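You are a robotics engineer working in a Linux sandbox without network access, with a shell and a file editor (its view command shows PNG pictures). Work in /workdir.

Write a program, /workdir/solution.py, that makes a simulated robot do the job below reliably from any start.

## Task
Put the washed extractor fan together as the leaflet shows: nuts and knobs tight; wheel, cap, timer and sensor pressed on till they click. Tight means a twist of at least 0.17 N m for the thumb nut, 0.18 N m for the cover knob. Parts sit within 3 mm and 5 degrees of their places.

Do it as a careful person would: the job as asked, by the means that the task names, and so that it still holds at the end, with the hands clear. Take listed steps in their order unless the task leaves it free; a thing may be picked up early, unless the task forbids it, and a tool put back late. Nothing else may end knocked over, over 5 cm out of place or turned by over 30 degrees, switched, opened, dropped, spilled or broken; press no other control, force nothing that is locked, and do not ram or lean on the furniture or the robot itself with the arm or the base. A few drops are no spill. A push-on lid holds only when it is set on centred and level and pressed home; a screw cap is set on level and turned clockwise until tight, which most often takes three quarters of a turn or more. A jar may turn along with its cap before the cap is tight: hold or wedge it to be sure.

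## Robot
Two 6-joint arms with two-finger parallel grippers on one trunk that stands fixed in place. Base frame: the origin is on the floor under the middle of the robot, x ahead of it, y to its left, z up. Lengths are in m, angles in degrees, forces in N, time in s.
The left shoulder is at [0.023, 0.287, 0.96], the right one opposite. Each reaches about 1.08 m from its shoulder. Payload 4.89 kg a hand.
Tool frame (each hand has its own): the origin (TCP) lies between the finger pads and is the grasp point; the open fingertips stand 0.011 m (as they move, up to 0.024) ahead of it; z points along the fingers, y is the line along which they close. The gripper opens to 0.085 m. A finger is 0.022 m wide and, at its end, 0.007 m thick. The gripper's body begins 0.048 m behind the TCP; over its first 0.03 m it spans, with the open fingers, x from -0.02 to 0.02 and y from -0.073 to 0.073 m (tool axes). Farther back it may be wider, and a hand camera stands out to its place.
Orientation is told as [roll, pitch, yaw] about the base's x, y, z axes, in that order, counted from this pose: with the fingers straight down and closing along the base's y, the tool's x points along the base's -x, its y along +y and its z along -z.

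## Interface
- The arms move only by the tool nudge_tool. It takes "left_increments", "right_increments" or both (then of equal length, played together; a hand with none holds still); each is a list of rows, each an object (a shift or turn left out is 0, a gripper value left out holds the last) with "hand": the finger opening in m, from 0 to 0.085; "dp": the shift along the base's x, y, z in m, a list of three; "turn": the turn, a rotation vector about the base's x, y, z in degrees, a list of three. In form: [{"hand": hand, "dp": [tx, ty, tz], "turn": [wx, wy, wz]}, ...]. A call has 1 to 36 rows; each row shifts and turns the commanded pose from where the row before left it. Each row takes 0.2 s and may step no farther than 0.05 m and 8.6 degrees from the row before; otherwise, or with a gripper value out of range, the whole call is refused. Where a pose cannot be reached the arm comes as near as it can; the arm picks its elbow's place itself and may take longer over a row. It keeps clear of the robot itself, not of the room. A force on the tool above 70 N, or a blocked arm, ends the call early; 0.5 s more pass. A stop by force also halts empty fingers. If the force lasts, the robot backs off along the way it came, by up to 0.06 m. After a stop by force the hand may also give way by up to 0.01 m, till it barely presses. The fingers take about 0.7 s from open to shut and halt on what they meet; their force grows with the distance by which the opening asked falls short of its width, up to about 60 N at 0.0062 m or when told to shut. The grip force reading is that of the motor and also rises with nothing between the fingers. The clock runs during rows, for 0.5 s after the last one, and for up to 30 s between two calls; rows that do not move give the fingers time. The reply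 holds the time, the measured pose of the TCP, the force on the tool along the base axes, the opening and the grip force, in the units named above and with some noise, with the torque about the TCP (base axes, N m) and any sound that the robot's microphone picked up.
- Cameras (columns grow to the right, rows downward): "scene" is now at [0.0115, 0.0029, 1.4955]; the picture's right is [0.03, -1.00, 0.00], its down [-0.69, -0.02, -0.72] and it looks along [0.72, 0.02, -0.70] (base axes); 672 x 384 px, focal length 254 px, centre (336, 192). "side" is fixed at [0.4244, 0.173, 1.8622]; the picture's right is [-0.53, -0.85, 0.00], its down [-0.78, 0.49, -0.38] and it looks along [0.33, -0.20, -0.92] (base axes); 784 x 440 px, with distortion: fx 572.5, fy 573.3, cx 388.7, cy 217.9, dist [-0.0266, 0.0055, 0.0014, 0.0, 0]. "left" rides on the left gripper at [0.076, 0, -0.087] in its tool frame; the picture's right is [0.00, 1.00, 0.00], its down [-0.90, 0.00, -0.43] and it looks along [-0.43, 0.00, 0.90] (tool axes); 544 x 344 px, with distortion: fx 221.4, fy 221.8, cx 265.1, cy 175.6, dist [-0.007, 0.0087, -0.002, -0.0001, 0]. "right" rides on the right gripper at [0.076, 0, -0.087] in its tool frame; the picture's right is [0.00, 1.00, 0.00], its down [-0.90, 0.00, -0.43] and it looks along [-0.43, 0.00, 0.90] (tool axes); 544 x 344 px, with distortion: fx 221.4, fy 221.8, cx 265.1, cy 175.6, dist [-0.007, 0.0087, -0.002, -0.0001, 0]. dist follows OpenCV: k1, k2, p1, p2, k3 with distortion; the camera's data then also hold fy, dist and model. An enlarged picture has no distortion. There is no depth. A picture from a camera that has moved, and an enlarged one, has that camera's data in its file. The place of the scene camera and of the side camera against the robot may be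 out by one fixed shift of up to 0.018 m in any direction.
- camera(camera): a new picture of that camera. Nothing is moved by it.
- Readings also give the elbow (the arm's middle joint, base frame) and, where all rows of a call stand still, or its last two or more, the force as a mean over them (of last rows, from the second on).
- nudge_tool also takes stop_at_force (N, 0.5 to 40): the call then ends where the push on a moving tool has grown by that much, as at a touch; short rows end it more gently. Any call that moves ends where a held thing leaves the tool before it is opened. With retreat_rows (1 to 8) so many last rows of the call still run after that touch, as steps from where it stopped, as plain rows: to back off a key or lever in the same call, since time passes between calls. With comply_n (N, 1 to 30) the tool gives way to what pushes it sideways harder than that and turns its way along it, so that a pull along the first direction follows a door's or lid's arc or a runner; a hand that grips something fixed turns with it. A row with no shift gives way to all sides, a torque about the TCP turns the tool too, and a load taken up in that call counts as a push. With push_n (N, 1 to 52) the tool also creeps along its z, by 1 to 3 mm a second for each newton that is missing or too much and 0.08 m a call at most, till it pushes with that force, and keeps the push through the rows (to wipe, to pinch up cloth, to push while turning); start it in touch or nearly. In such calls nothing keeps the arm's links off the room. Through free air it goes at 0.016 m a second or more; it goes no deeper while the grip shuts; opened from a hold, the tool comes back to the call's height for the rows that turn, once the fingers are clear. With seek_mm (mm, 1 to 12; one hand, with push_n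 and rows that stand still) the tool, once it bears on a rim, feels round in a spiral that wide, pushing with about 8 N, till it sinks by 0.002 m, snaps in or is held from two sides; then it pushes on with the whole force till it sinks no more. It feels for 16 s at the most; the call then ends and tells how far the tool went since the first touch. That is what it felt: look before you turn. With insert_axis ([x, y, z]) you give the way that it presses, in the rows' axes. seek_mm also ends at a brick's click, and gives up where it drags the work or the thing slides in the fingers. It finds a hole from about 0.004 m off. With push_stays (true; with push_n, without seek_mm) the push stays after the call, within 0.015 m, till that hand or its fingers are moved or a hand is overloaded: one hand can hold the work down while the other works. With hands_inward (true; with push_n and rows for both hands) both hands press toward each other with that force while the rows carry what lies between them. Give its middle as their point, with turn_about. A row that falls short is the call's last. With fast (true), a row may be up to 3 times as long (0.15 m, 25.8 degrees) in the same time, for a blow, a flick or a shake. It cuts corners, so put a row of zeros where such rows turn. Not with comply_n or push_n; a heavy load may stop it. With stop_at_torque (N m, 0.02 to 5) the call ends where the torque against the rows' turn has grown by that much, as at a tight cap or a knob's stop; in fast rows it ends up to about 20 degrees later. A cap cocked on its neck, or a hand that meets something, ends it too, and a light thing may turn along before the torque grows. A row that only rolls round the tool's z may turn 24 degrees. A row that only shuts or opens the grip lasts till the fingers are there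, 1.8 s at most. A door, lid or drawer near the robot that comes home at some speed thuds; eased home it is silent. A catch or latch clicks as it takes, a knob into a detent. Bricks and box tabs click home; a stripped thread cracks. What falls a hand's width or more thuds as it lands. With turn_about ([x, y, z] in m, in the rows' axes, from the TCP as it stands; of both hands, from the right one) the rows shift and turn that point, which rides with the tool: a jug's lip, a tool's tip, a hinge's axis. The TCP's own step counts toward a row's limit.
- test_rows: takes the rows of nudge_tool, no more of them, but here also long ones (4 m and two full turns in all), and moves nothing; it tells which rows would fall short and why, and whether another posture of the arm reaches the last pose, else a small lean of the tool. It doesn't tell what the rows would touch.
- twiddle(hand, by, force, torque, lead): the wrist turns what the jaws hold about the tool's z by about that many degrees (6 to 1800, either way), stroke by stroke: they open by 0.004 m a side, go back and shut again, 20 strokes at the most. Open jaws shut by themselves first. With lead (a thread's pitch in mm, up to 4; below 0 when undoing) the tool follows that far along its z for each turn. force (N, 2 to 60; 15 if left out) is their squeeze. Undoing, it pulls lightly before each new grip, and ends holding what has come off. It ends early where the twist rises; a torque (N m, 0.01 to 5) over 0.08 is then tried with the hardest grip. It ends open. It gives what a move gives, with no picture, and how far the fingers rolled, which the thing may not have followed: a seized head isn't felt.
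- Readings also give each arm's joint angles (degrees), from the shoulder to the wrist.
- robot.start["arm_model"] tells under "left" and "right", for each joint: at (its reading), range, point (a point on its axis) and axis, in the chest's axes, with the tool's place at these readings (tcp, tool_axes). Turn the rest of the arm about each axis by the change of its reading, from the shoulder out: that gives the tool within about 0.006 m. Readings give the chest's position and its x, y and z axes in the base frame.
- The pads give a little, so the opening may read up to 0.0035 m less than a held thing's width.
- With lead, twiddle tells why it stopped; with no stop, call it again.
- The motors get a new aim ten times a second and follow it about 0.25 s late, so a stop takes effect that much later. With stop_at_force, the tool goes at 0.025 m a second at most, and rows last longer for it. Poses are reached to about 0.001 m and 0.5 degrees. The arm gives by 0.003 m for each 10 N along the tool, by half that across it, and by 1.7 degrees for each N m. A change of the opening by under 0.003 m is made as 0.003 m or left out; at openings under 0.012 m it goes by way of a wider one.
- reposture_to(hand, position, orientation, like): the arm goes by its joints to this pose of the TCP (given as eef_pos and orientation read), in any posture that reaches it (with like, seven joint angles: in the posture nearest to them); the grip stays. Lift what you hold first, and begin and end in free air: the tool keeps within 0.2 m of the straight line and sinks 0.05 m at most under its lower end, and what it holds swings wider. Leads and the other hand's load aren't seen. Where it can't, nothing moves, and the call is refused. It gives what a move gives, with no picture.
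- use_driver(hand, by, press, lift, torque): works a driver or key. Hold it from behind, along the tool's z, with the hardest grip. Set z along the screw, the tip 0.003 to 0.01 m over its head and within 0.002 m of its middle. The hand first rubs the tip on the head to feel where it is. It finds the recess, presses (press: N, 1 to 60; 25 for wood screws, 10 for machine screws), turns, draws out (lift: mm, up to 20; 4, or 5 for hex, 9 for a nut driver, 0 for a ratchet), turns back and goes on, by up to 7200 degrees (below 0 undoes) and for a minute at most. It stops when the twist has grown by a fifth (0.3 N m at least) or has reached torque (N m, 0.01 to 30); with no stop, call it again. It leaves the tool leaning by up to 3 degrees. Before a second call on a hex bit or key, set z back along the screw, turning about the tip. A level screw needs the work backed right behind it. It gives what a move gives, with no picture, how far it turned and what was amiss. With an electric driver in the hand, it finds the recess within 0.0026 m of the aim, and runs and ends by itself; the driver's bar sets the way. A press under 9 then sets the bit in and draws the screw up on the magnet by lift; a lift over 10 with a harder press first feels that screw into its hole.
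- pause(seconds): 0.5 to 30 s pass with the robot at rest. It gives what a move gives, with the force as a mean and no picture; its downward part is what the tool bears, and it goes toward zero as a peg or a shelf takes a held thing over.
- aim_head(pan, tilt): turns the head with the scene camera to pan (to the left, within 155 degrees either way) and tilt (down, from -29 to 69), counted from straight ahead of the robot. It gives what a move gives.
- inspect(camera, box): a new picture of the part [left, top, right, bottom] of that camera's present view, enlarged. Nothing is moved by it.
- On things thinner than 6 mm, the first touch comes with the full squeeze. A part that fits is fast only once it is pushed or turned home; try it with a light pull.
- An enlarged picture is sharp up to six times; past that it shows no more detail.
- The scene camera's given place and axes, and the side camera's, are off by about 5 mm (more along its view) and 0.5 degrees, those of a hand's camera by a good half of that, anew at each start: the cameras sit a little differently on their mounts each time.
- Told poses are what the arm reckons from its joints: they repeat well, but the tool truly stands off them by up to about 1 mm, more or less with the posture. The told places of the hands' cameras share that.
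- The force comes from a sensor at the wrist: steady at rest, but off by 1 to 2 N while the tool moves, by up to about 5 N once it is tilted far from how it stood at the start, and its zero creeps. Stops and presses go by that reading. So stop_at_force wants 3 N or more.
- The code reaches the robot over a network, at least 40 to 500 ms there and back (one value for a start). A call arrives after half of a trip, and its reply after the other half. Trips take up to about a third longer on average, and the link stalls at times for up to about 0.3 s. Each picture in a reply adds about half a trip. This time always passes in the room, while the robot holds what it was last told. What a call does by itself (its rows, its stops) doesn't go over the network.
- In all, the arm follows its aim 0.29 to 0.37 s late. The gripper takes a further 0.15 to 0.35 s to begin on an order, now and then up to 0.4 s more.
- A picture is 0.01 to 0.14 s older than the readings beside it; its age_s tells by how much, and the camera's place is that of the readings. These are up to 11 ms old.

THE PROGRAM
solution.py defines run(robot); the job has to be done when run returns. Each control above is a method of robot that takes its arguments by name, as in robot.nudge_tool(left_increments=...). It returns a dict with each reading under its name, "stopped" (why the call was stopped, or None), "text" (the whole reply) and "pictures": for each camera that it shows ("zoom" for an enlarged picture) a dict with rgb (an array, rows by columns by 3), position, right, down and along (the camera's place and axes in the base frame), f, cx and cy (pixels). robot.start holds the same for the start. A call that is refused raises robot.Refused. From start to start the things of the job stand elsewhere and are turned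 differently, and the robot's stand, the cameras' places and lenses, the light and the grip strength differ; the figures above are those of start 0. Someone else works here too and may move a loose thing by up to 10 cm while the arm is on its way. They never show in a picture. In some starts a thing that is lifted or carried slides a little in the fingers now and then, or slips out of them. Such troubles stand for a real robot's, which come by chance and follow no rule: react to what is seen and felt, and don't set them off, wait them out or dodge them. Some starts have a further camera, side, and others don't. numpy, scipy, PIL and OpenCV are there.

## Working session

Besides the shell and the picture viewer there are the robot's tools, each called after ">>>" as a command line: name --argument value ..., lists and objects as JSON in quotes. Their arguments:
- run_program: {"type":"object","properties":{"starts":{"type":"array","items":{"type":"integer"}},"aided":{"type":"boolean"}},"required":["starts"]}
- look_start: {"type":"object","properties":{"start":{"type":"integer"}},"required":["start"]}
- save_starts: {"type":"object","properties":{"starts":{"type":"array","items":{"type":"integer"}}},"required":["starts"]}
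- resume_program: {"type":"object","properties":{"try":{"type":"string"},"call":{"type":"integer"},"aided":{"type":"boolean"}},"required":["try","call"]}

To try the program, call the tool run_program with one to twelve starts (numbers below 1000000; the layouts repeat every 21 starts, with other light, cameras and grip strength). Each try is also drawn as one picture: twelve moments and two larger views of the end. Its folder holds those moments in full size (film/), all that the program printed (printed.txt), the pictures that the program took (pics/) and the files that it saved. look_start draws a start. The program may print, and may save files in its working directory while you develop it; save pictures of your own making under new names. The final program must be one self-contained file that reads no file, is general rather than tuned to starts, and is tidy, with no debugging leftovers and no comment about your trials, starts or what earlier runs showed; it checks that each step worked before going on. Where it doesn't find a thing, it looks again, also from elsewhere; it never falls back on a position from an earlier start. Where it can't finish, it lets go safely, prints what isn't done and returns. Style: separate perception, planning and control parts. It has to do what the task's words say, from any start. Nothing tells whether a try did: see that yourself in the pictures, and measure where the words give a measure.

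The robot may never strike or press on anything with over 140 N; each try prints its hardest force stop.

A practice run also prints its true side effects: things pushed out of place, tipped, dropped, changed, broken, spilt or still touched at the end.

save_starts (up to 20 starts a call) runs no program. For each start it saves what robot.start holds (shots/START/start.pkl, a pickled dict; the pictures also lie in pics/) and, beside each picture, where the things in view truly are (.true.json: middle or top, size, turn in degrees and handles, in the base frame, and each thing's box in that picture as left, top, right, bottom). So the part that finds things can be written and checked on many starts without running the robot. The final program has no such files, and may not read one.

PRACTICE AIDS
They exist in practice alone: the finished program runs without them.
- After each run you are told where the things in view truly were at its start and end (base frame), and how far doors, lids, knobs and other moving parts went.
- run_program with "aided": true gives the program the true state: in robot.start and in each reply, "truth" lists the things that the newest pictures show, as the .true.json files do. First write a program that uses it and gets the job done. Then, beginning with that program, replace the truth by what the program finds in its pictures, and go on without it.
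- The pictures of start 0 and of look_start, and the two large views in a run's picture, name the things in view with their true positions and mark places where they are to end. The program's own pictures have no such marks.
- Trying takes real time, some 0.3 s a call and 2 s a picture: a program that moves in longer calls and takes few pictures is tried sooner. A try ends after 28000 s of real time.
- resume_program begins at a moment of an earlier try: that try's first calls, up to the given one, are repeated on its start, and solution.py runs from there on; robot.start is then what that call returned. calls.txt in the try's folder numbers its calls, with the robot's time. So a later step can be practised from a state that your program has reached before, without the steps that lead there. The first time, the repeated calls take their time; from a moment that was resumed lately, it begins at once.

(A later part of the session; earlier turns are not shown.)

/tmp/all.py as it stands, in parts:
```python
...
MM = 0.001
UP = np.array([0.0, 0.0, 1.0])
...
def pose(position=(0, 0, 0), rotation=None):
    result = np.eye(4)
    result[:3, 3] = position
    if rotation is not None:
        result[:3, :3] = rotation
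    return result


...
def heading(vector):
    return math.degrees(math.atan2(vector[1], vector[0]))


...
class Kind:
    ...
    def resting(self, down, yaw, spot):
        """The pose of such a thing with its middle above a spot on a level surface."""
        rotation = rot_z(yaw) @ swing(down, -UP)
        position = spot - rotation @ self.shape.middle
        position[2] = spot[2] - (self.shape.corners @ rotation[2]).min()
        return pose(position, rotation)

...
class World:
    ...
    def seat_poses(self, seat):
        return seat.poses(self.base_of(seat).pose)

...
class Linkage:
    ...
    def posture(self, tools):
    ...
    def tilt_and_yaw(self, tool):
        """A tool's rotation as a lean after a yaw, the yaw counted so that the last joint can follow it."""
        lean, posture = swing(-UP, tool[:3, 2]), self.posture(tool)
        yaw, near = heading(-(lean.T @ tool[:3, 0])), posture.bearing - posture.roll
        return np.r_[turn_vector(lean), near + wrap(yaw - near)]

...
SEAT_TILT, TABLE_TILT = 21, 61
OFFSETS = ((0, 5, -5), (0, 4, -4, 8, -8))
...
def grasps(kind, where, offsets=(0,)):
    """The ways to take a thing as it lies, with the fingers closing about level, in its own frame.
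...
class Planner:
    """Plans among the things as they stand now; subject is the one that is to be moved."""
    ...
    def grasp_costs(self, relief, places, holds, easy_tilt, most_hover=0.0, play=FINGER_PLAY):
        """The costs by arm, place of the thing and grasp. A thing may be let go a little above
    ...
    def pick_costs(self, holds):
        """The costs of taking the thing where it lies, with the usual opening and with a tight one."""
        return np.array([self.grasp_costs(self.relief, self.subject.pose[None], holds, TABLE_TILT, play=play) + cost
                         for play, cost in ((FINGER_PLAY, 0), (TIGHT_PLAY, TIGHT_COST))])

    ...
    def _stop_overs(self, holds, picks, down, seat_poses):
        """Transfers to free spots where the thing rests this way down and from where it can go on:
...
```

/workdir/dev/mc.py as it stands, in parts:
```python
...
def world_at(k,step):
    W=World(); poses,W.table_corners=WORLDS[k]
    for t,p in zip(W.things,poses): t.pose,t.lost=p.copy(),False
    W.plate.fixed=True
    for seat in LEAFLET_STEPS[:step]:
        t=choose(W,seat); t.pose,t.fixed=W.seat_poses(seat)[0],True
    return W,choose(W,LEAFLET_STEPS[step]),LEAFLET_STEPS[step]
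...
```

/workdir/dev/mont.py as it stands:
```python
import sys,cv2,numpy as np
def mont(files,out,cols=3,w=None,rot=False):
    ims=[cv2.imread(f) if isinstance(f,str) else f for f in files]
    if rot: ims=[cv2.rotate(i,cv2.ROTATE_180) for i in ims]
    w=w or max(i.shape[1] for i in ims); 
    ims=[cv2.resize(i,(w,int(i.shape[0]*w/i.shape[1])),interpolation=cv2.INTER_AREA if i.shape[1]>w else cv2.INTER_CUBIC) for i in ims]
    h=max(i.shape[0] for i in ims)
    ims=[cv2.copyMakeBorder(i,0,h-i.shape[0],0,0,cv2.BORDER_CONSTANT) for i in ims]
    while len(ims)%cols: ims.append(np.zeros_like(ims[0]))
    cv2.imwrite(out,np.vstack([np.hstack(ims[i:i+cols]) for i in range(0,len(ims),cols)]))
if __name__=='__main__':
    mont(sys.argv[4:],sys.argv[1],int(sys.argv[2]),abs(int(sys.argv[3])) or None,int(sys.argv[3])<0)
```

```bash
cd /workdir/dev; cat src/38_eye.py src/40_world.py src/24_kinds.py
```

```text
class Eye:
    """The camera on one hand, with what is known of its errors: how it is mounted, how it sees
    the table's green, and the bias by which the hand stands off its told place."""

    def __init__(self, robot, arm):
        self.robot, self.arm = robot, arm
        self.mount, self.bias = CAMERA_MOUNT, np.zeros(3)
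        self.lens = self._picture(robot.start["pictures"][arm.side])
        self.table = table_colour(self.lens)

    def _picture(self, data):
        return Picture(data, self.arm.reading("eef_pos"), self.arm.gap, self)

    def wide(self):
        picture = self._picture(self.robot.camera(camera=self.arm.side)["pictures"][self.arm.side])
        table = table_colour(picture)
        self.table = self.table if table is None else table
        return picture

    def zoom(self, points, margin):
        """An enlarged picture of some points and so much round them."""
        size = self.lens.size
        seen = apply(inverse(self.arm.tool @ self.mount), points)
        pixels = np.clip(self.lens.project(seen), 0, size)
        extent = np.ptp(pixels, axis=0) + 2 * margin * self.lens.f / max(np.median(seen[:, 2]), 0.05)
        half = size / 2 * np.clip((extent / size).max(), 1 / 6, 1)
        middle = np.clip((pixels.min(0) + pixels.max(0)) / 2, half, size - half)
        box = [int(round(edge)) for edge in (*(middle - half), *(middle + half))]
        return self._picture(self.robot.inspect(camera=self.arm.side, box=box)["pictures"]["zoom"])


# ======================================================================================
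# Perception: what is known of the things on the table
# ======================================================================================

TABLE_HEIGHT = 0.74
TABLE_MIDDLE, TABLE_SPAN = np.array([0.85, 0.0, 0.0]), 0.75
LIKELY, SURE = 0.45, 0.5
FINE_REACHES = (3, 2, 1.3, 0.8, 0.5)


def slid(kind, where, values):
    """A pose shifted on the level by two values in mm and turned about its middle by a third."""
    turned = turned_about(where, apply(where, kind.shape.middle), rot_z(values[2]))
    return shifted(turned, [values[0] * MM, values[1] * MM, 0])


def nudged(kind, where, values):
    """A pose shifted by three values in mm and turned about its middle by three more, in its own axes."""
    return where @ pose(kind.shape.middle) @ small_pose(values) @ pose(-kind.shape.middle)


def best_fits(results):
    return sorted(results, key=lambda result: -result[0].evidence)


def is_upright(where):
    return where[2, 2] > 0.9


def spun(where, angle):
    """A pose turned about its own z."""
    return where @ pose(rotation=rot_z(angle))


def lookalikes(thing):
    """The poses that are hard to tell from a thing's own by the outline alone."""
    if is_upright(thing.pose) or thing.fallen:
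        return [spun(thing.pose, angle) for angle in ((0, 10, -10) if thing.kind.period == 30 else (0,))]
    return [slid(thing.kind, thing.pose, (0, 0, angle)) for angle in (0, 90, 180, 270)]


def turned_like(kind, where, other):
    """Of the poses in which a thing looks the same as in this one, the nearest to another."""
    angle = heading(where[:3, :3].T @ other[:3, 0])
    return spun(where, angle - wrap(angle, kind.period) if kind.period else angle) if is_upright(where) else where


class World:
    """The things, their poses, and the ways to bring these up to date from pictures."""

    def __init__(self):
        self.floor = TABLE_HEIGHT
        self.things = [Thing(kind) for kind in INVENTORY]
        self.plate = self.things[0]
        self.table_corners = np.zeros((0, 2))

    def standing(self):
        """The things whose place is known and that no hand holds."""
        return [thing for thing in self.things if thing.pose is not None and thing.held is None]

    def base_of(self, seat):
        return next(thing for thing in self.things if thing.kind is seat.on)

    def seat_poses(self, seat):
        return seat.poses(self.base_of(seat).pose)

    def pose_in_seat(self, thing, seat):
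        """The exact pose of a thing that has been found standing in a seat; None if it does not."""
        for home in self.seat_poses(seat):
            off = inverse(home) @ thing.pose
            if (np.hypot(*off[:2, 3]) < 2 * MM and -2 < off[2, 3] / MM < seat.slip
                    and np.linalg.norm(turn_vector(off[:3, :3])) < 9):
                return pose([*home[:2, 3], thing.pose[2, 3]], rot_z(heading(thing.pose[:3, 0])))
        return None

    def on_table(self, points, margin):
        sides = ConvexHull(self.table_corners).equations
        return (points[:, :2] @ sides[:, :2].T + sides[:, 2] < -margin).all(1)

    def screens(self, picture, subject, where):
        """Whatever else may hide a thing from a camera."""
        into = inverse(picture.camera)
        sight = unit(apply(into @ where, subject.kind.shape.middle))
        screens = [(picture.gripper, into @ picture.tool, 0.001)]
        for thing in self.things:
            if thing is not subject and not thing.lost:
                seen = into @ (thing.pose if thing.held is None else picture.tool @ thing.held)
                aside = np.linalg.norm(np.cross(apply(seen, thing.kind.shape.middle), sight))
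                if aside < thing.kind.shape.radius + subject.kind.shape.radius:
                    screens.append((thing.kind.shape, seen, 0.0 if thing.fixed else 0.001))
        return screens

    def fit(self, thing, pictures, place, spread, reaches):
        """Fit the values from which place makes a thing's pose; gives the fit and that pose."""
        sights = [Sight(picture, thing.kind.shape, lambda values, into=inverse(picture.camera): into @ place(values),
                        self.screens(picture, thing, place(np.zeros(len(spread))))) for picture in pictures]
        fit = fit_edges(sights, spread, reaches)
        return fit, place(fit.values)

    def fit_level(self, thing, guesses, picture, reaches):
        """Of some guesses at a resting thing's pose, the one that best fits a picture's edges."""
        spread = (2 * reaches[0], 2 * reaches[0], 10)
        return best_fits(self.fit(thing, [picture], partial(slid, thing.kind, guess), spread, reaches)
                         for guess in guesses)[0]

    def fit_free(self, thing, guesses, pictures, reaches):
        """Fit guesses at a thing's pose to some pictures, leaving it free to lie in any way."""
        spread = (2 * reaches[0],) * 3 + (20,) * 3
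        return best_fits(self.fit(thing, pictures, partial(nudged, thing.kind, guess), spread, reaches)
                         for guess in guesses)

    def find(self, thing, paint_maps):
        """Search the unexplained parts of some pictures for a thing."""
        kind, patches = thing.kind, []
        for paint_map in paint_maps:
            for guesses in Search(paint_map, kind, self.floor).find(TABLE_MIDDLE, TABLE_SPAN):
                if guesses[0].score > LIKELY and self.on_table(guesses[0].pose[None, :3, 3], -0.03)[0]:
                    patches.append((guesses, paint_map.picture))
        best, reaches = 0.0, np.geomspace(max(4.0, kind.shape.radius / MM / 10), 1.5, 5)
        for guesses, picture in sorted(patches, key=lambda patch: -patch[0][0].score)[:6]:
            poses = [guess.pose for guess in guesses[:4] if guess.score > 0.8 * guesses[0].score]
            fit, where = self.fit_level(thing, poses, picture, reaches)
            merit = fit.support * guesses[0].score * math.sqrt(fit.share)
            if fit.support > SURE and merit > best:
                best, thing.pose, thing.lost = merit, where, False
            trace(3, 'find', kind.name, apply(where, kind.shape.middle)[:2], heading(where[:3, 0]), 'score', guesses[0].score, 'support', fit.support, 'share', fit.share, 'merit', merit)
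        trace(1, 'found' if best else 'not found', kind.name, thing.middle if best else '', best)

    def confirm(self, thing, paint_maps):
        """Follow a loose thing in the picture that shows it best; it is lost if it has left its place."""
        views = [(Search(paint_map, thing.kind, thing.floor).slide(thing.pose, 0.008), paint_map.picture)
                 for paint_map in paint_maps if np.linalg.norm((thing.middle - paint_map.picture.tool[:3, 3])[:2]) < 0.25]
        guess, picture = max(views, key=lambda view: view[0].shown, default=(None, None))
        if guess is None or guess.shown < 0.75:
            return
        fit, where = self.fit_level(thing, [guess.pose], picture, (4, 2.5, 1.5, 1))
        trace(2, 'confirm', thing.kind.name, 'score', guess.score, 'shown', guess.shown, 'support', fit.support, 'share', fit.share, 'moved', (where - thing.pose)[:2, 3] / MM)
        if guess.score > LIKELY and fit.support > SURE:
            thing.pose = where
        elif fit.share > 0.3:
            thing.lost = True

    def update(self, pictures):
        """Check the loose things in some wide pictures, and search these for the lost ones."""
        paint_maps = [PaintMap(picture) for picture in pictures]
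        for paint_map in paint_maps:
            self._note_table(paint_map)
        for searching in (False, True):
            for thing in self.things:
                if thing.lost != searching or thing.held is not None:
                    continue
                if not thing.fixed and not thing.fallen:
                    (self.find if searching else self.confirm)(thing, paint_maps)
                for paint_map in [] if thing.lost else paint_maps:
                    paint_map.cover(thing.kind.shape.hulls, thing.pose, thing.kind.paints)

    def _note_table(self, paint_map):
        camera = paint_map.picture.camera
        rays = paint_map.picture.rays(paint_map.table_top) @ camera[:3, :3].T
        rays = rays[rays[:, 2] < -0.5]
        corners = np.vstack([self.table_corners, camera[:2, 3] + rays[:, :2] * (self.floor - camera[2, 3]) / rays[:, 2:]])
        if len(corners) > 3:
            self.table_corners = corners[ConvexHull(corners).vertices]

    def suspects(self, thing, pictures, centre, span, levels):
        """Where some pictures show paint like a fallen thing's that nothing else accounts for.
        The broad faces of the plate and the cover do not account for anything dark."""
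        paint_maps = [PaintMap(picture) for picture in pictures]
        for paint_map, other in product(paint_maps, self.standing()):
            if other is not thing and not other.lost:
                hulls, paints = other.kind.shape.hulls, other.kind.paints
                broad = other.kind in (PLATE, COVER)
                paint_map.cover(hulls, other.pose, set(paints) - ({"dark"} if broad else set()))
                if broad:
                    paint_map.cover([hull for hull in hulls if np.ptp(hull, axis=0).max() < 0.12], other.pose, paints)
        spots = patch_middles(paint_maps, thing.kind, centre, span, levels, 6)
        trace(1, 'suspects', thing.kind.name, spots.round(3).tolist())
        return spots[self.on_table(spots, -0.01)]

    def examine(self, thing, pictures, spot):
        """Find how a thing lies near a spot from close pictures of it; tells whether it is there."""
        shape = thing.kind.shape
        levels = np.arange(max(spot[2] - 0.03, self.floor + 0.004), spot[2] + 0.03, 0.003)
        spot = (*self.suspects(thing, pictures, spot, 0.015 + shape.radius, levels), spot)[0]
        rotations = thing.kind.attitudes + ([] if thing.pose is None else [thing.pose[:3, :3]])
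        guesses = [pose(spot - rotation @ shape.centroid, rotation) for rotation in rotations]
        guesses = [shifted(guess, UP * max(self.floor - apply(guess, shape.corners)[:, 2].min(), 0)) for guess in guesses]
        if thing.pose is not None and np.linalg.norm(thing.middle - spot) < shape.radius:
            guesses.append(thing.pose)
        coarse = self.fit_free(thing, guesses, pictures, np.geomspace(max(4.0, shape.radius / MM / 4), 2, 4))
        fine = self.fit_free(thing, [where for _, where in coarse[:10]], pictures, FINE_REACHES)
        for fit, where in fine[:4]: trace(1, 'examine', thing.kind.name, apply(where, shape.middle), 'down', -where[2, :3], 'low', (apply(where, shape.corners)[:, 2].min() - self.floor) / MM, 'support', fit.support, 'share', fit.share, 'evidence', fit.evidence)
        fit, where = fine[0]
        if fit.support < SURE or fit.share < 0.15:
            return False
        thing.pose, thing.lost = where, False
        return True

    def measure(self, thing, picture):
        """Refine a loose thing's pose from a close picture."""
        fit, where = self.fit_level(thing, lookalikes(thing), picture, FINE_REACHES)
        trace(1, 'measure', thing.kind.name, 'support', fit.support, 'share', fit.share, 'moved', (apply(where, thing.kind.shape.middle) - thing.middle)[:2] / MM, 'turn', heading((where @ inverse(thing.pose))[:3, 0]))
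        if fit.support < SURE:
            thing.lost = True
            raise Setback(f"the {thing.kind.name} is not where it was")
        thing.pose = turned_like(thing.kind, where, thing.pose)

    def measure_held(self, thing, picture):
        """Refine how a thing sits in the fingers. Its depth there is known, unless it has slid."""
        pads = pose([0, 0, 0.016])

        def place(values):
            return picture.tool @ pads @ small_pose(values) @ inverse(pads) @ thing.held

        fit, where = self.fit(thing, [picture], place, (2, 1, 0.3, 0.5, 2, 1), FINE_REACHES)
        free, slipped = self.fit(thing, [picture], place, (5, 1, 5, 0.5, 8, 1), (8, 5) + FINE_REACHES)
        trace(1, 'held', thing.kind.name, fit.values, 'support', fit.support, 'share', fit.share, '| free', free.values, free.support)
        if free.support > fit.support + 0.1 or (abs(free.values[2]) > 1.5 and free.support > fit.support):
            fit, where = free, slipped
        if fit.support < SURE:
            raise Setback(f"the {thing.kind.name} has shifted in the fingers")
        thing.held = inverse(picture.tool) @ where

    def measure_seated(self, thing, seat, picture):
        """Measure the height and yaw of a thing in its seat, where it can hardly lie off sideways;
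        tells whether it stands straight there."""
        home = self.seat_poses(seat)[0, 2, 3]
        guesses = [shifted(guess, UP * (home + height * MM - guess[2, 3]))
                   for guess in lookalikes(thing) for height in np.arange(0, seat.slip, 3)]
        fit, where = best_fits(self.fit(thing, [picture], partial(nudged, thing.kind, guess), (0.4, 0.4, 4, 1.5, 1.5, 8),
                                        FINE_REACHES) for guess in guesses)[0]
        trace(1, 'seated', thing.kind.name, fit.values, 'height', (where[2, 3] - home) / MM, 'support', fit.support, 'share', fit.share)
        if fit.support < SURE or angle_between(where[:3, 2], UP) > 4:
            return False
        thing.pose = pose([*thing.pose[:2, 3], where[2, 3]], rot_z(heading(where[:3, 0])))
        return True

    def align(self, picture, subject):
        """Correct a hand's bias from how the other fixed things show in its picture. The cover has too much play."""
        into = inverse(picture.camera)
        sights = [Sight(picture, thing.kind.shape, lambda v, at=thing.pose: into @ shifted(at, np.r_[v * MM, 0]),
                        self.screens(picture, thing, thing.pose))
                  for thing in self.things if thing.fixed and thing is not subject and thing.kind is not COVER]
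        fit = fit_edges(sights, (1, 1), (2, 1.3, 0.8, 0.5))
        trace(1, 'align', fit.values, 'support', fit.support, 'evidence', fit.evidence, 'bias', picture.eye.bias / MM)
        if fit.evidence > 10:
            picture.eye.bias[:2] -= fit.values * MM

    def calibrate(self, eye, pictures, reaches):
        """Fit a camera's mount to its pictures of the plate. The first camera settles where the
        plate is; what a later fit finds different is the bias of that hand."""
        def place(picture, values):
            return inverse(picture.camera @ small_pose(values[:6])) @ slid(PLATE, self.plate.pose, values[6:])

        sights = [Sight(picture, PLATE.shape, partial(place, picture),
                        self.screens(picture, self.plate, self.plate.pose)) for picture in pictures]
        fit = fit_edges(sights, (4, 4, 4, 0.6, 0.6, 0.6, 6, 6, 2), reaches)
        trace(1, 'calibrate', fit.values, 'support', fit.support)
        if fit.support < SURE:
            self.plate.lost = True
            raise Setback("the base plate does not show as it should")
        eye.mount = eye.mount @ small_pose(fit.values[:6])
        if self.plate.fixed:
            eye.bias[:2] -= fit.values[6:8] * MM
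        self.plate.pose = slid(PLATE, self.plate.pose, fit.values[6:] * ((0, 0, 1) if self.plate.fixed else 1))
        self.plate.fixed = True


# ======================================================================================
# The kinds of things on the table
# ======================================================================================

Grip = namedtuple("Grip", "width at across lowest cost")
Grip.__doc__ = "Pads this far apart meet round the point at, closing along across, no lower than lowest."


@dataclass(eq=False)
class Kind:
    """period is the turn after which a thing looks the same (0 if round). lies lists its own
    directions that point down as it is laid out, sides those that do so when it is put on its side.
    shows is the part of its outline that has to be in sight against the table to find it."""

    name: str
    shape: Shape
    paints: tuple
    period: float
    grips: list = field(default_factory=list)
    lies: tuple = ((0, 0, -1),)
    sides: tuple = ()
    shows: float = 0.7
    faces_robot: bool = False

    def resting(self, down, yaw, spot):
        """The pose of such a thing with its middle above a spot on a level surface."""
        rotation = rot_z(yaw) @ swing(down, -UP)
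        position = spot - rotation @ self.shape.middle
        position[2] = spot[2] - (self.shape.corners @ rotation[2]).min()
        return pose(position, rotation)

    def yaws(self, down, step):
        if self.faces_robot:
            return np.arange(-40, 41, 5)
        period = self.period if abs(down[2]) == 1 else 360
        return np.arange(0, max(period, 1), step)

    @property
    def symmetries(self):
        return [rot_z(angle) for angle in range(0, 360, self.period or 15)]

    @property
    def stances(self):
        """Its own directions that may point down when it is put on the table: upright first, on its head last."""
        return [-UP, *(symmetry @ side for symmetry in self.symmetries for side in self.sides), UP]

    @property
    def attitudes(self):
        """Rotations that sample all the ways in which it may lie after a fall."""
        around = self.period / 2 + np.arange(0, max(self.period, 1), 45)
        downs = [-UP, UP] + [rot_z(angle) @ rot_y(tilt) @ UP for angle in around for tilt in (45, 90, 135)]
        return [rot_z(yaw) @ swing(down, -UP) for down in downs for yaw in self.yaws(down, 30)]


def grip(width, height, across, lowest, cost=0.0):
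    return Grip(width * MM, UP * height * MM, unit(across), lowest * MM, cost)


def grips_round(width, height, lowest, step=15, first=0, cost=0.0):
    return [grip(width, height, rot_z(angle)[:, 0], lowest, cost) for angle in range(first, 180, step)]


X, Y, Z = (1, 0, 0), (0, 1, 0), (0, 0, 1)
ON_A_FLAT = (math.cos(math.pi / 12), math.sin(math.pi / 12), 0)

PLATE = Kind("base plate", plate_shape(), ("grey", "dark", "brown"), 360)
LEAFLET = Kind("leaflet", leaflet_shape(), ("grey", "dark", "blue", "red", "amber", "green", "brown"), 360,
               shows=0.03, faces_robot=True)
MOTOR = Kind("motor", motor_shape(), ("grey", "dark", "amber", "brown"), 180,
             grips_round(16, 43, 35) + grips_round(6, 70, 54, cost=2))
NUT = Kind("thumb nut", nut_shape(), ("amber",), 30,
           grips_round(24, 8.5, 2.5, 30, 15) + [grip(13, 6.5, Z, 0, cost=2)], sides=(ON_A_FLAT,))
WHEEL = Kind("wheel", wheel_shape(), ("blue",), 0, grips_round(22, 24, 14))
CAP = Kind("cap", cap_shape(), ("red",), 0, grips_round(18, 5, 1.5) + [grip(12, 6, Z, 0, cost=2)], sides=(X,))
SENSOR = Kind("sensor", sensor_shape(), ("amber",), 0,
              grips_round(18, 24, 17) + [grip(18, 10, Y, 17), grip(34, 17, Z, 0)],
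              lies=(X, (0, 0, -1)), sides=(X,))
TIMER = Kind("timer", timer_shape(), ("green",), 180,
             [grip(26, 24, Y, 17), grip(36, 24, X, 17), grip(36, 18, Z, 0)],
             lies=(Y, (0, 0, -1)), sides=(Y, X))
FILTER = Kind("filter", filter_shape(), ("grey", "dark"), 180, [grip(14, 40, X, 38), grip(60, 40, Y, 38)],
              sides=(X, Y))
COVER = Kind("cover", cover_shape(), ("grey", "dark"), 180, [grip(13, 110, Y, 102)])
KNOB = Kind("knob", knob_shape(), ("dark",), 30,
            grips_round(29.3, 12, 4, 30, 15) + [grip(20, 10, Z, 0, cost=2)], sides=(ON_A_FLAT,))

INVENTORY = (PLATE, COVER, LEAFLET, WHEEL, TIMER, CAP, NUT, NUT, SENSOR, FILTER, MOTOR, KNOB, KNOB)


@dataclass(eq=False)
class Thing:
    """One thing and what is known of it. A lost thing keeps the pose that it was last seen in,
    if any; a fallen one may lie in any way; held is its pose in the frame of the tool while a hand has it."""

    kind: Kind
    pose: np.ndarray = None
    lost: bool = True
    fixed: bool = False
    fallen: bool = False
    held: np.ndarray = None

    @property
    def middle(self):
        return apply(self.pose, self.kind.shape.middle)

    @property
    def corners(self):
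        return apply(self.pose, self.kind.shape.corners)

    @property
    def floor(self):
        return self.corners[:, 2].min()


@dataclass
class Seat:
    """Where a part belongs on the plate or on another part (mm), and at which yaws. On its way down
    it meets its seat entry mm above that place, and slips on to slip mm above it at most. Then it
    is pressed home by the fingertips, press_gap mm apart, or screwed down to a torque."""

    kind: Kind
    at: tuple
    height: float
    entry: float
    slip: float
    yaws: tuple = tuple(range(0, 360, 15))
    press_gap: float = None
    long_snap: bool = False
    torque: float = None
    on: Kind = PLATE

    def poses(self, base):
        return np.array([base @ pose(np.r_[self.at, self.height] * MM, rot_z(yaw)) for yaw in self.yaws])


CROSSWISE = (90, -90)
LEAFLET_STEPS = (
    Seat(MOTOR, MOTOR_SEAT, 0, 17, 1.5, CROSSWISE),
    *(Seat(NUT, stud, 32.5, 14.5, 9, torque=0.17) for stud in STUDS),
    Seat(WHEEL, (0, 0), 49, 39, 8, press_gap=13, on=MOTOR),
    Seat(CAP, (0, 0), 81, 7, 4, press_gap=0, on=MOTOR),
    Seat(SENSOR, SENSOR_SEAT, 0, 12.3, 5, press_gap=0),
    Seat(TIMER, TIMER_SEAT, 0, 13, 10, CROSSWISE, press_gap=17, long_snap=True),
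    Seat(FILTER, FILTER_SEAT, 0, 15, 1.5, CROSSWISE),
    Seat(COVER, (0, 0), 0, 16.5, 1.5, CROSSWISE),
    *(Seat(KNOB, post, COVER_HEIGHT, 13, 9, torque=0.18) for post in POSTS))
```

```bash
cd /workdir/dev; cat src/00_head.py src/01_trace.py src/02_debug.py src/10_geometry.py src/50_reach.py src/52_relief.py; cat mc.py
```

```text
"""Puts the extractor fan together as its leaflet shows.

The parts of the program, in their order:
  geometry and models  what the fan's parts and the gripper look like
  perception           finding and measuring them in the pictures of the hand cameras
  planning             reach, clearance, grasps and paths
  control              moving the arms, and the skills built on that
  the job              the leaflet's steps, each one checked
"""

import math
import re
from collections import namedtuple
from dataclasses import dataclass, field
from functools import cached_property, lru_cache, partial
from itertools import product

import cv2
import numpy as np
from scipy.spatial import ConvexHull
from scipy.spatial.transform import Rotation


class Setback(Exception):
    """A step did not go as planned."""


TRACE = 2
LOG = []
_print = print
def print(*a): LOG.append(' '.join(map(str, a))); _print(*a)
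def trace(level, *items):
    if level <= TRACE:
        LOG.append(' '.join(map(str, ('  ' * level + f'[{len(SHOTS) - 1}]', *(f'{i:.2f}' if isinstance(i, (float, np.floating)) else np.array2string(i, precision=4 if np.abs(i).max() < 1.5 and i.size == 3 else 2, suppress_small=True, max_line_width=200) if isinstance(i, np.ndarray) else i for i in items)))))
import pickle, time
STEPS = 99
SHOTS = []
class Recorder:
    def __init__(self, robot): self._r = robot
    def __getattr__(self, name):
        f = getattr(self._r, name)
        if name not in ('camera', 'inspect'): return f
        def g(**k):
            r = f(**k); TRUTH[0] = r.get('truth'); return r
        return g
TRUTH = [None]


# ======================================================================================
# Geometry: poses are 4 x 4 matrices, lengths are in m, angles in degrees
# ======================================================================================

MM = 0.001
UP = np.array([0.0, 0.0, 1.0])
TOOL_DOWN = np.diag([-1.0, 1.0, -1.0])


def unit(v):
    v = np.asarray(v, float)
    return v / np.maximum(np.linalg.norm(v, axis=-1, keepdims=True), 1e-12)


def turn(vector):
    """The rotation matrix of a rotation vector."""
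    return cv2.Rodrigues(np.radians(np.asarray(vector, float)))[0]


def turn_vector(rotation):
    return Rotation.from_matrix(rotation).as_rotvec(degrees=True)


def rot_x(angle):
    return turn([angle, 0, 0])


def rot_y(angle):
    return turn([0, angle, 0])


def rot_z(angle):
    return turn([0, 0, angle])


def pose(position=(0, 0, 0), rotation=None):
    result = np.eye(4)
    result[:3, 3] = position
    if rotation is not None:
        result[:3, :3] = rotation
    return result


def inverse(frame):
    return pose(-frame[:3, :3].T @ frame[:3, 3], frame[:3, :3].T)


def apply(frame, points):
    return np.asarray(points, float) @ frame[:3, :3].T + frame[:3, 3]


def shifted(frame, shift):
    return pose(frame[:3, 3] + shift, frame[:3, :3])


def small_pose(six):
    """The pose of a shift in mm and a rotation vector."""
    return pose(np.asarray(six[:3]) * MM, turn(six[3:6]))


def wrap(angle, period=360.0):
    return (angle + period / 2) % period - period / 2


def heading(vector):
    return math.degrees(math.atan2(vector[1], vector[0]))


def angle_between(a, b):
    return math.degrees(math.acos(np.clip(unit(a) @ unit(b), -1, 1)))


def swing(a, b):
    """The least rotation that takes one direction to another."""
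    axis = np.cross(a, b)
    return turn(unit(axis if np.linalg.norm(axis) > 1e-9 else np.roll(a, 1)) * angle_between(a, b))


def turned_about(frame, point, rotation):
    return pose(point + rotation @ (frame[:3, 3] - point), rotation @ frame[:3, :3])


def tool_rotation(yaw, pitch=0.0):
    """Fingers down, then pitched about their closing line and turned about the vertical."""
    return rot_z(yaw) @ rot_y(pitch) @ TOOL_DOWN


# ======================================================================================
# Planning: where an arm reaches
# ======================================================================================

ROLL_LIMIT = 165.0

Posture = namedtuple("Posture", "slack roll bearing wrist")
Posture.__doc__ = "Reach to spare, the last joint's turn, the arm's heading, and the middles of the wrist's housings."


class Linkage:
    """The kinematics of one arm with its elbow up; the methods take stacks of tool poses."""

    def __init__(self, model, chest):
        points, axes, tcp = apply(chest, model["point"]), np.array(model["axis"]), apply(chest, model["tcp"])
        self.base = points[0]
        links = np.array([points[3] - points[1], points[4] - points[3]])
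        self.span = np.linalg.norm(np.cross(links, axes[1]), axis=1).sum()
        self.offset = (points[5] - self.base) @ axes[1]
        self.wrist = abs((tcp - points[5]) @ axes[5])
        self.hand = abs((tcp - points[5]) @ axes[6])

    def posture(self, tools):
        ahead = tools[..., :3, 2]
        centre = tools[..., :3, 3] - self.hand * ahead
        away = centre - self.base
        distance = np.maximum(np.hypot(away[..., 0], away[..., 1]), abs(self.offset))
        bearing = np.arctan2(away[..., 1], away[..., 0]) - np.arcsin(self.offset / distance)
        left = np.stack([-np.sin(bearing), np.cos(bearing), np.zeros_like(bearing)], -1)
        outward = unit(np.cross(ahead, left))
        knuckle = centre - self.wrist * outward
        forearm_end = knuckle - self.offset * left
        roll = np.arctan2(*((tools[..., :3, axis] * outward).sum(-1) * sign for axis, sign in ((1, 1), (0, -1))))
        return Posture(self.span - np.linalg.norm(forearm_end - self.base, axis=-1), np.degrees(roll),
                       np.degrees(bearing), np.stack([centre, knuckle, forearm_end], -2))

    def leaned(self, tools, slack=0.008):
        """The poses, with the tool pointed outward where it takes that to reach them."""
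        tools = np.array(tools)
        for _ in range(8):
            posture = self.posture(tools)
            bearing, lean = np.radians(posture.bearing), np.clip(slack - posture.slack, 0, 0.05) / self.hand
            axis = np.stack([np.sin(bearing), -np.cos(bearing), np.zeros_like(bearing)], -1)
            tools[..., :3, :3] = Rotation.from_rotvec(axis * lean[..., None]).as_matrix() @ tools[..., :3, :3]
        return tools

    def facing(self, position, roll=0.0):
        """The pose with the fingers straight down and the last joint at this angle."""
        return pose(position, tool_rotation(self.posture(pose(position, TOOL_DOWN)).bearing - roll))

    def tilt_and_yaw(self, tool):
        """A tool's rotation as a lean after a yaw, the yaw counted so that the last joint can follow it."""
        lean, posture = swing(-UP, tool[:3, 2]), self.posture(tool)
        yaw, near = heading(-(lean.T @ tool[:3, 0])), posture.bearing - posture.roll
        return np.r_[turn_vector(lean), near + wrap(yaw - near)]

    def between(self, start, end, step, turn_step):
        """Poses from one to another, both included, no farther apart than these steps."""
        first, last = self.tilt_and_yaw(start), self.tilt_and_yaw(end)
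        shift = end[:3, 3] - start[:3, 3]
        count = math.ceil(max(np.linalg.norm(shift) / step, np.linalg.norm(last - first) / turn_step, 1))
        parts = np.linspace(0, 1, count + 1)
        angles = first + parts[:, None] * (last - first)
        return np.array([pose(start[:3, 3] + part * shift, turn(now[:3]) @ tool_rotation(now[3]))
                         for part, now in zip(parts, angles)])


# ======================================================================================
# Planning: room for the hand
# ======================================================================================

LEAST_ROOM, AMPLE_ROOM = 2.5 * MM, 4.5 * MM
WRIST_RADIUS = 0.07


def surface_points(hulls, spacing):
    points = []
    for hull in hulls:
        for a, b, c in hull[ConvexHull(hull).simplices]:
            steps = np.linspace(0, 1, int(2 * max(np.linalg.norm([a - b, b - c, c - a], axis=1)) / spacing) + 2)
            u, v = (grid.reshape(-1, 1) for grid in np.meshgrid(steps, steps))
            points.append(a + u * (b - a) + (1 - u) * v * (c - a))
    points = np.vstack(points)
    return np.vstack(hulls + [points[np.unique(np.round(points / spacing), axis=0, return_index=True)[1]]])


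@lru_cache(None)
def hand_points(gap_mm):
    """Points on the fingers, and on the bulkier parts up to the wrist, with the further room each wants."""
    hulls = gripper_shape(gap_mm).hulls
    fittings = [extruded(rectangle(36, 36) + (84, 0), -116, -78) * MM,
                extruded(rectangle(60, 36) + (45, 0), -130, -100) * MM,
                extruded(rectangle(26, 38) + (-42, 0), -126, -84) * MM,
                extruded(ring_points(39, 16), -200, -92) * MM]
    fingers, bulk = surface_points(hulls[1:5], 0.006), surface_points(hulls[:1] + hulls[5:] + fittings, 0.01)
    return np.vstack([fingers, bulk]), np.r_[np.zeros(len(fingers)), np.full(len(bulk), 1.5 * MM)]


@lru_cache(None)
def outer_points(shape):
    return surface_points(shape.hulls, max(shape.radius / 6, 0.008))


def carried(tools, points):
    """Points of the tool's frame for each of a stack of its poses."""
    return points @ tools[:, :3, :3].transpose(0, 2, 1) + tools[:, None, :3, 3]


@lru_cache(256)
def height_patches(shape, pose_bytes):
    """For each solid of a shape the first cell and the heights of the patch that it stands over."""
    where = np.frombuffer(pose_bytes).reshape(4, 4)
    into, patches = inverse(where), []
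    for (outer, inner), hull in zip(shape.solids, shape.hulls):
        cells = Relief.cells(apply(where, hull))
        first, last = cells.min(0), cells.max(0) + 1
        spots = np.mgrid[first[0]:last[0], first[1]:last[1]].reshape(2, -1).T * MM + Relief.CORNER
        starts, rays = apply(into, np.c_[spots, np.zeros(len(spots))]), into[None, :3, 2]
        bottom, top = ray_span(outer, starts, rays)
        hit = bottom < top
        if inner is not None:
            hole_bottom, hole_top = ray_span(inner, starts, rays)
            hit &= (hole_bottom > bottom) | (hole_top < top)
        patches.append((first, np.where(hit, top, 0).reshape(last - first).astype(np.float32)))
    return patches


class Relief:
    """The height of whatever stands on each square millimetre of the table."""

    CORNER, SIZE = np.array([0.3, -0.9]), np.array([1100, 1800])

    def __init__(self, floor, things):
        self.heights = np.full(self.SIZE, floor, np.float32)
        self._widened = {}
        for thing in things:
            for (row, column), patch in height_patches(thing.kind.shape, thing.pose.tobytes()):
                part = self.heights[row:row + patch.shape[0], column:column + patch.shape[1]]
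                np.maximum(part, patch, out=part)

    @classmethod
    def cells(cls, points):
        return np.clip(((points[..., :2] - cls.CORNER) / MM + 0.5).astype(int), 0, cls.SIZE - 1)

    def under(self, points, radius):
        """The greatest height within a radius of each point."""
        stride = 1 if radius < 0.01 else 4
        if radius not in self._widened:
            coarse = cv2.dilate(self.heights, np.ones((stride, stride)), anchor=(0, 0))[::stride, ::stride]
            self._widened[radius] = grown(coarse, round(radius / MM / stride))
        cells = self.cells(points) // stride
        return self._widened[radius][cells[..., 0], cells[..., 1]]

    def room(self, points):
        """How far each point is clear of things, up to 6 mm; room above them counts double."""
        return np.max([np.minimum(radius, 2 * (points[..., 2] - self.under(points, radius)))
                       for radius in (0.001, 0.003, 0.004, 0.006)], 0)

    def wrist_above(self, posture):
        """How far the wrist is above things, for each posture."""
        return (posture.wrist[..., 2] - WRIST_RADIUS - self.under(posture.wrist, WRIST_RADIUS)).min(1)

    def hand_room(self, tools, posture, gap):
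        points, extra = hand_points(round(gap / MM))
        return np.minimum((self.room(carried(tools, points)) - extra).min(1), self.wrist_above(posture))
from dv import *
import dv,collections; dv.TRACE=0
WORLDS=pickle.load(open('/workdir/dev/worlds.pkl','rb')); ARMS=[FArm(h) for h in('left','right')]
def world_at(k,step):
    W=World(); poses,W.table_corners=WORLDS[k]
    for t,p in zip(W.things,poses): t.pose,t.lost=p.copy(),False
    W.plate.fixed=True
    for seat in LEAFLET_STEPS[:step]:
        t=choose(W,seat); t.pose,t.fixed=W.seat_poses(seat)[0],True
    return W,choose(W,LEAFLET_STEPS[step]),LEAFLET_STEPS[step]
def chain(W,th,seat):
    o=''
    for n in range(6):
        try: tr=Planner(W,ARMS,th).transfer(W.seat_poses(seat))
        except Setback as e: return o+' FAIL '+str(e)[:14]
        a,b=th.pose@tr.grasp,tr.goal@tr.grasp
        o+=f' {tr.arm.side[0]}{angle_between(a[:3,2],-UP):.0f}/{angle_between(b[:3,2],-UP):.0f}:{tr.cost:.1f}'+('t' if tr.gap<tr.width+.008 else '')
        th.pose=tr.goal
        if tr.seats: return o
    return o+' FAIL loop'
def free(W,th,P,margin):
    pts=apply(P,outer_points(th.kind.shape)); R=Planner(W,ARMS,th).others
    return (R.under(pts,margin)<W.floor+MM).all() and W.on_table(pts,0.005).all()
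def place(W,th,rng,mode,seat):
    R=Planner(W,ARMS,th).others; m=th.middle; home=W.seat_poses(seat)[0,:3,3]
    for _ in range(200):
        if mode=='move':
            a=rng.uniform(0,6.283); P=shifted(th.pose,rng.uniform(.05,.1)*np.array([np.cos(a),np.sin(a),0])); P=turned_about(P,P[:3,3],rot_z(rng.uniform(-90,90))); margin=0.004
        else:
            c=m+rng.uniform()*(home-m)+rng.normal(size=3)*0.05; c[2]=W.floor; st=th.kind.stances
            down=st[0] if th.kind in (MOTOR,WHEEL,COVER) else st[[0,-1,rng.integers(1,len(st)-1)][rng.choice(3,p=[.3,.2,.5])]]
            P=th.kind.resting(down,rng.uniform(0,360),c); margin=0.001
        pts=apply(P,outer_points(th.kind.shape))
        if (R.under(pts,margin)<W.floor+MM).all() and W.on_table(pts,0.003).all(): return P
if __name__=='__main__':
    mode=sys.argv[1]; t0=time.time(); n=f=0
    for i in range(int(sys.argv[2]),int(sys.argv[3])):
        rng=np.random.default_rng(i); k,step=(i//11,i%11) if mode=='base' else (i%20,rng.integers(11))
        W,th,seat=world_at(k,step)
        if mode!='base':
            P=place(W,th,rng,mode,seat)
            if P is None: continue
            th.pose=P
        m,dn=th.middle,-th.pose[2,2]; o=chain(W,th,seat); n+=1
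        if 'FAIL' in o or len(sys.argv)>4: f+='FAIL' in o; dv._print(i,k,th.kind.name,m[:2],(m-W.plate.pose[:3,3])[:2],f'{dn:.0f}',o,flush=True)
    dv._print(mode,n,'fails',f,f'{time.time()-t0:.0f}s')
```

```bash
cd /workdir/dev; time python mc.py base 165 176 v; cat src/22_models.py; cat dv.py
```

```text
165 15 motor [ 0.739 -0.529] [-0.126 -0.43 ] -1  r0/0:0.5
166 15 thumb nut [ 0.751 -0.112] [-0.114 -0.013] -1  r0/0:1.1
167 15 thumb nut [ 0.722 -0.223] [-0.143 -0.124] -1  r0/0:0.5
168 15 wheel [ 0.943 -0.435] [ 0.078 -0.336] -1  r0/0:0.8
169 15 cap [ 0.86  -0.494] [-0.005 -0.395] -1  r0/0:0.5
170 15 sensor [ 0.894 -0.25 ] [ 0.029 -0.15 ] -0  r0/0:7.8 r0/0:7.6 r0/0:7.6 r0/0:7.6 r0/0:7.6 r0/0:7.6 FAIL loop
171 15 timer [ 0.836 -0.296] [-0.029 -0.197] -0  r45/45:7.7 r0/0:0.7
172 15 filter [ 0.789 -0.457] [-0.076 -0.357] -1  r0/0:0.6
173 15 cover [0.865 0.265] [0.    0.365] -1  l30/30:7.0
174 15 knob [0.764 0.1  ] [-0.101  0.2  ] -1  r0/0:1.3
175 15 knob [0.718 0.231] [-0.147  0.331] -1  r10/10:1.7
base 11 fails 1 49s


# ======================================================================================
# Models of the fan's parts (mm, from the middle of each one's underside) and of the gripper
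# ======================================================================================

PLATE_SIZE, PLATE_HEIGHT, COVER_HEIGHT = np.array([176, 236]), 24, 99.5
MOTOR_SEAT, SENSOR_SEAT, TIMER_SEAT, FILTER_SEAT = (0, 16), (52, 78), (50, -60), (-38, -52)
STUDS = ((42, 16), (-42, 16))
POSTS = ((0, 92), (0, -92))


def plate_shape():
    """The base plate on its battens, from the middle of its top face."""
    shape = Shape(3).prism(rectangle(*PLATE_SIZE), -4.5, 0, trim=2)
    for side in (90, -90):
        shape.prism(rectangle(209.5, 29.5) + (0, side), -PLATE_HEIGHT, -4.5, trim=1)
    for at in STUDS:
        shape.turned([(6.1, 0), (6.1, 30.5), (3, 30.5), (3, 46), (2, 47)], at, rims=[0, 1, 4])
    for at in POSTS:
        shape.turned([(7.8, 0), (6.6, 97), (3, 97), (3, 112), (2, 113)], at, rims=[0, 1, 4])
    shape.turned([(27.9, 0), (27.9, 6)], MOTOR_SEAT, bore=24.7, rims=[1])
    shape.turned([(12.3, 0), (12.3, 12.3)], SENSOR_SEAT)
    shape.prism(rectangle(33, 43) + TIMER_SEAT, 0, 13, trim=1)
    return shape.prism(rectangle(67.4, 21.4) + FILTER_SEAT, 0, 15, trim=1)


def motor_shape():
    shape = Shape().turned([(24, 0), (24, 30)]).circle(24, 9).circle(24, 20.5)
    shape.prism(rectangle(22, 106), 30, 32.5, foot=False).circle(3.7, 32.5, (0, 42)).circle(3.7, 32.5, (0, -42))
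    return shape.turned([(8, 32.5), (8, 49), (3, 49), (3, 87), (2, 88)], rims=[0, 1, 4])


def nut_shape():
    shape = Shape(1).turned([(7, 0), (7, 3.5)], rims=[0])
    return shape.prism(ring_points(12.45, 12), 3.5, 13).circle(3.4, 13).circle(3.4, 0)


def wheel_shape():
    shape = Shape(2).turned([(46, 0), (46, 3)], rims=[0]).turned([(46, 20), (46, 22.5)], bore=40.9, rims=[1])
    shape.solid(ring_points(44, 24), 3, 20, cavity=ring_points(35, 24))
    return shape.turned([(11, 3), (11, 32)], bore=3.1, rims=[1])


def cap_shape():
    return Shape(1).turned([(9, 0), (9, 7.5), (8, 11.2), (5, 12)], rims=[0, 2])


def sensor_shape():
    shape = Shape(1).turned([(7.7, 0), (9, 1), (9, 31.3), (6.7, 34)], rims=[0, 3])
    for stripe in (21.6, 24.6, 27.6):
        shape.circle(9, stripe - 0.37).circle(9, stripe + 0.37)
    return shape


def timer_shape():
    return Shape(1).block((36, 26, 34), 0, 2).turned([(6.1, 34), (6.1, 36)])


def filter_shape():
    shape = Shape().block((14, 60, 50), 0, 1.5)
    for x in (7, -7):
        shape.polygon([(x, 25, 5.5), (x, 25, 45.5), (x, -25, 45.5), (x, -25, 5.5)])
    return shape


def cover_shape():
    shape = Shape(3).prism(rectangle(224, 164), 0, COVER_HEIGHT, trim=2).block((66, 13, 21), 95.5, 2)
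    return shape.circle(3.45, COVER_HEIGHT, (92, 0)).circle(3.45, COVER_HEIGHT, (-92, 0))


def knob_shape():
    shape = Shape(1).turned([(9, 0), (9, 6)], rims=[0]).prism(ring_points(15, 12), 6, 17)
    return shape.prism(ring_points(12, 12), 17, 20, foot=False)


def leaflet_shape():
    """A card that leans back on a strut; it faces along -x."""
    face = [(-96, 210, 2), (-96, -210, 2), (70, -210, 265), (70, 210, 265)]
    return Shape(6).polygon(face, trim=5).convex(face + [(96, 210, 0), (96, -210, 0)])


FINGER_WIDTH = 22 * MM
WIDEST_GAP = 85 * MM
CAMERA_MOUNT = pose([0.076, 0, -0.087], rot_z(90) @ rot_x(-25.46))


def tip_reach(gap):
    """How far the fingertips stand ahead of the tool's origin."""
    return float(np.interp(gap, [0.025, 0.05, 0.07, WIDEST_GAP], [0.024, 0.021, 0.0165, 0.011]))


@lru_cache(None)
def gripper_shape(gap_mm):
    """Fingers, linkages and palm in the tool's frame."""
    half, tip = gap_mm / 2, tip_reach(gap_mm * MM) / MM
    knuckle = 64 + 9 * gap_mm / 85
    slabs = [(11, [(half, tip), (half + 7, tip), (half + 7, tip - 38), (half, tip - 38)]),
             (11, [(half + 7, tip - 4), (half + 13, tip - 7), (half + 13, tip - 42), (half + 7, tip - 42)]),
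             (13.5, [(half + 7, tip - 28), (half + 29, tip - 41), (half + 31, tip - 50), (half, tip - 45)]),
             (13.5, [(half + 18, tip - 46), (half + 31, tip - 46), (knuckle, -58), (knuckle, -78), (40, -78)]),
             (19.5, [(half, tip - 40), (half + 14, tip - 38), (half + 16, tip - 48), (24, -60), (4, -56)])]
    shape = Shape().solid(rectangle(39, 84), -80, -48)
    for width, outline in slabs:
        for side in (1, -1):
            shape.convex([(x, side * y, z) for y, z in outline for x in (width, -width)])
    return shape
import pickle,glob,sys,time,os,json
sys.path.insert(0,'/workdir/dev')
from mont import mont
_src=''.join(open(f).read() for f in sorted(glob.glob('/workdir/dev/src/*.py')) if '99_' not in f)
open('/tmp/all.py','w').write(_src)
exec(compile(_src,'/tmp/all.py','exec'))
np.set_printoptions(precision=3,suppress=True,linewidth=200)
def big(pic,scale): return cv2.resize(pic.rgb[:,:,::-1],None,fx=scale,fy=scale,interpolation=cv2.INTER_CUBIC)
def draw(im,pic,shape,T,screens=(),col=(0,255,255)):
    scale=im.shape[1]/pic.size[0]
    _,px,_,_=visible_wires(pic,shape,T,screens)
    for p in (px+0.5)*scale-0.5: cv2.circle(im,(int(p[0]*16),int(p[1]*16)),12,col,-1,cv2.LINE_AA,4)
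    return im
def drawhulls(im,pic,shape,T,col=(0,255,255)):
    scale=im.shape[1]/pic.size[0]
    for h in shape.hulls:
        px=np.clip((pic.project(apply(T,h))+.5)*scale-.5,-9e3,9e3)
        cv2.polylines(im,[cv2.convexHull(px.astype(np.int32))],True,col,1,cv2.LINE_AA)
    return im
NAMES={'fan motor':'motor','thumb nut':'nut','shaft cap':'cap','filter cassette':'filter','humidity sensor':'sensor','blower wheel':'wheel','timer module':'timer','cover knob':'knob','fan cover':'cover','leaflet':'leaflet'}
def truepose(t):
    n=NAMES[t['name']]; c=np.array(t['centre']); h=t['size'][2]/2
    if n=='timer' and t['tilt']>80: return pose(c,rot_z(t['yaw']+180)@rot_x(-90))@pose([0,0,-.017])
    if n=='sensor' and t['tilt']>80: return pose(c,rot_z(t['yaw'])@rot_y(90))@pose([0,0,-.017])
    return pose([c[0],c[1],0.74 if abs(c[2]-h-0.74)<0.0012 else c[2]-h],rot_z(t['yaw']+(90 if n=='leaflet' else 0)))
def survey_log(k): return pickle.load(open(f'/workdir/runs/014_start{k}/log.pkl','rb'))
def alltruth(L):
    return list({(t['name'],tuple(t['centre'])):t for e in L for t in e['truth']}.values())
KINDS={'motor':MOTOR,'nut':NUT,'cap':CAP,'filter':FILTER,'sensor':SENSOR,'wheel':WHEEL,'timer':TIMER,'knob':KNOB,'cover':COVER,'leaflet':LEAFLET}
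class FakeEye:
    def __init__(s): s.mount=CAMERA_MOUNT; s.table=None; s.bias=np.zeros(3)
def mkpic(e,eye,gap=0.085):
    p=Picture(e['pic'],e['pos'],e.get('gap',gap),eye)
    if 'dist' in e['pic']:
        c=table_colour(p)
        if c is not None: eye.table=c
    return p
PCOL={'table':(0,90,0),'grey':(200,200,200),'dark':(60,60,60),'brown':(60,100,150),'amber':(0,200,255),'red':(0,0,255),'blue':(255,0,0),'green':(0,255,0)}
def paintim(M):
    im=np.zeros(M.covered.shape+(3,),np.uint8)
    for n,c in PCOL.items(): im[M.paints[n]]=c
    im[M.covered]=(120,0,120); return im
def load(run): return pickle.load(open(glob.glob(f'/workdir/runs/{run}*/log.pkl' if 'start' not in run else f'/workdir/runs/{run}/log.pkl')[0],'rb'))
def state(e,table=None):
    W=World(); W.floor=e['floor']
    for t,(n,p,lost,fixed,fallen,held) in zip(W.things,e['things']): t.pose,t.lost,t.fixed,t.fallen,t.held=(None if p is None else p.copy()),lost,fixed,fallen,held
    eye=FakeEye(); eye.mount,eye.bias,eye.table=e['mount'],e['bias'].copy(),table
    W.table_corners=np.array([[.6,-.7],[.6,.7],[1.3,.7],[1.3,-.7]])
    return W,mkpic(e,eye)
class FArm:
    def __init__(s,h,tool=None):
        st=pickle.load(open(f'/workdir/shots/0/start.pkl','rb')); s.side=h; s.linkage=Linkage(st['arm_model'][h],pose(st['chest position'])); s.tool=tool
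def overlay(e,scale=1,W=None):
    W0,p=state(e); W=W or W0; im=big(p,scale)
    for t in W.things:
        if not t.lost:
            T=t.pose if t.held is None else p.tool@t.held
            draw(im,p,t.kind.shape,inverse(p.camera)@T,W.screens(p,t,T))
    return im
real	0m49.016s
user	0m56.092s
sys	0m1.411s
```

```bash
cd /workdir/dev; cat > e.py <<'EOF'
from mc import *
P=dv._print
W,th,seat=world_at(15,5)
pl=Planner(W,ARMS,th); sp=W.seat_poses(seat)
P('plate',W.plate.pose[:3,3],heading(W.plate.pose[:3,0]),'seat',sp[0,:3,3],'sensor',th.pose)
kind=th.kind
for offs in OFFSETS:
    onward=grasps(kind,kind.resting(-UP,0,np.zeros(3)),offs)
    c=pl.grasp_costs(pl.others,sp,onward,SEAT_TILT)
    P(offs,np.isfinite(c).sum((1,2)))
    for a in range(2):
        idx=np.argsort(c[a].min(0))[:6]
        for h in idx:
            g=np.argmin(c[a][:,h]); T=sp[g]@onward.tools[h]
            if np.isfinite(c[a,g,h]): P(a,h,round(c[a,g,h],1),ARMS[a].linkage.tilt_and_yaw(T),onward.tools[h][:3,3]/MM, ARMS[a].linkage.posture(T).slack)
holds=grasps(kind,th.pose,OFFSETS[0]); picks=pl.pick_costs(holds).min(0)
for t in pl._stop_overs(holds,picks,-UP,sp): P(t.cost, t.goal[:3,3] if t.goal is not None else None)
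EOF
python e.py
```

```text
plate [ 0.865 -0.1    0.764] 0.20096301902972769 seat [ 0.917 -0.021  0.764] sensor [[-0.    -0.999 -0.035  0.894]
 [ 0.    -0.035  0.999 -0.267]
 [-1.     0.     0.     0.749]
 [ 0.     0.     0.     1.   ]]
(0, 5, -5) [ 0 26]
1 40 2.3 [ 5.03  -8.643  0.    30.201] [ 0.    -2.743 42.546] 0.0167099171739572
1 799 2.3 [ 5.03  -8.643  0.    30.201] [-2.743  0.    42.546] 0.0167099171739572
1 766 2.3 [ 5.03  -8.643  0.    30.201] [ 0.71   2.649 42.546] 0.0167099171739572
1 733 2.3 [ 5.03  -8.643  0.    30.201] [-0.71  -2.649 42.546] 0.0167099171739572
1 700 2.3 [ 5.03  -8.643  0.    30.201] [ 1.371  2.375 42.546] 0.0167099171739572
1 667 2.3 [ 5.03  -8.643  0.    30.201] [-1.371 -2.375 42.546] 0.0167099171739572
(0, 4, -4, 8, -8) [ 0 78]
1 1276 2.1 [ 5.03  -8.643  0.    30.201] [ 0.451  1.683 42.546] 0.017712851054692114
1 1166 2.1 [ 5.03  -8.643  0.    30.201] [ 0.871  1.509 42.546] 0.017712851054692114
1 1001 2.1 [ 5.03  -8.643  0.    30.201] [-1.232 -1.232 42.546] 0.017712851054692114
1 1111 2.1 [ 5.03  -8.643  0.    30.201] [-0.871 -1.509 42.546] 0.017712851054692114
1 946 2.1 [ 5.03  -8.643  0.    30.201] [ 1.509  0.871 42.546] 0.017712851054692114
1 561 2.1 [ 5.03  -8.643  0.    30.201] [-1.683  0.451 42.546] 0.017712851054692114
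```

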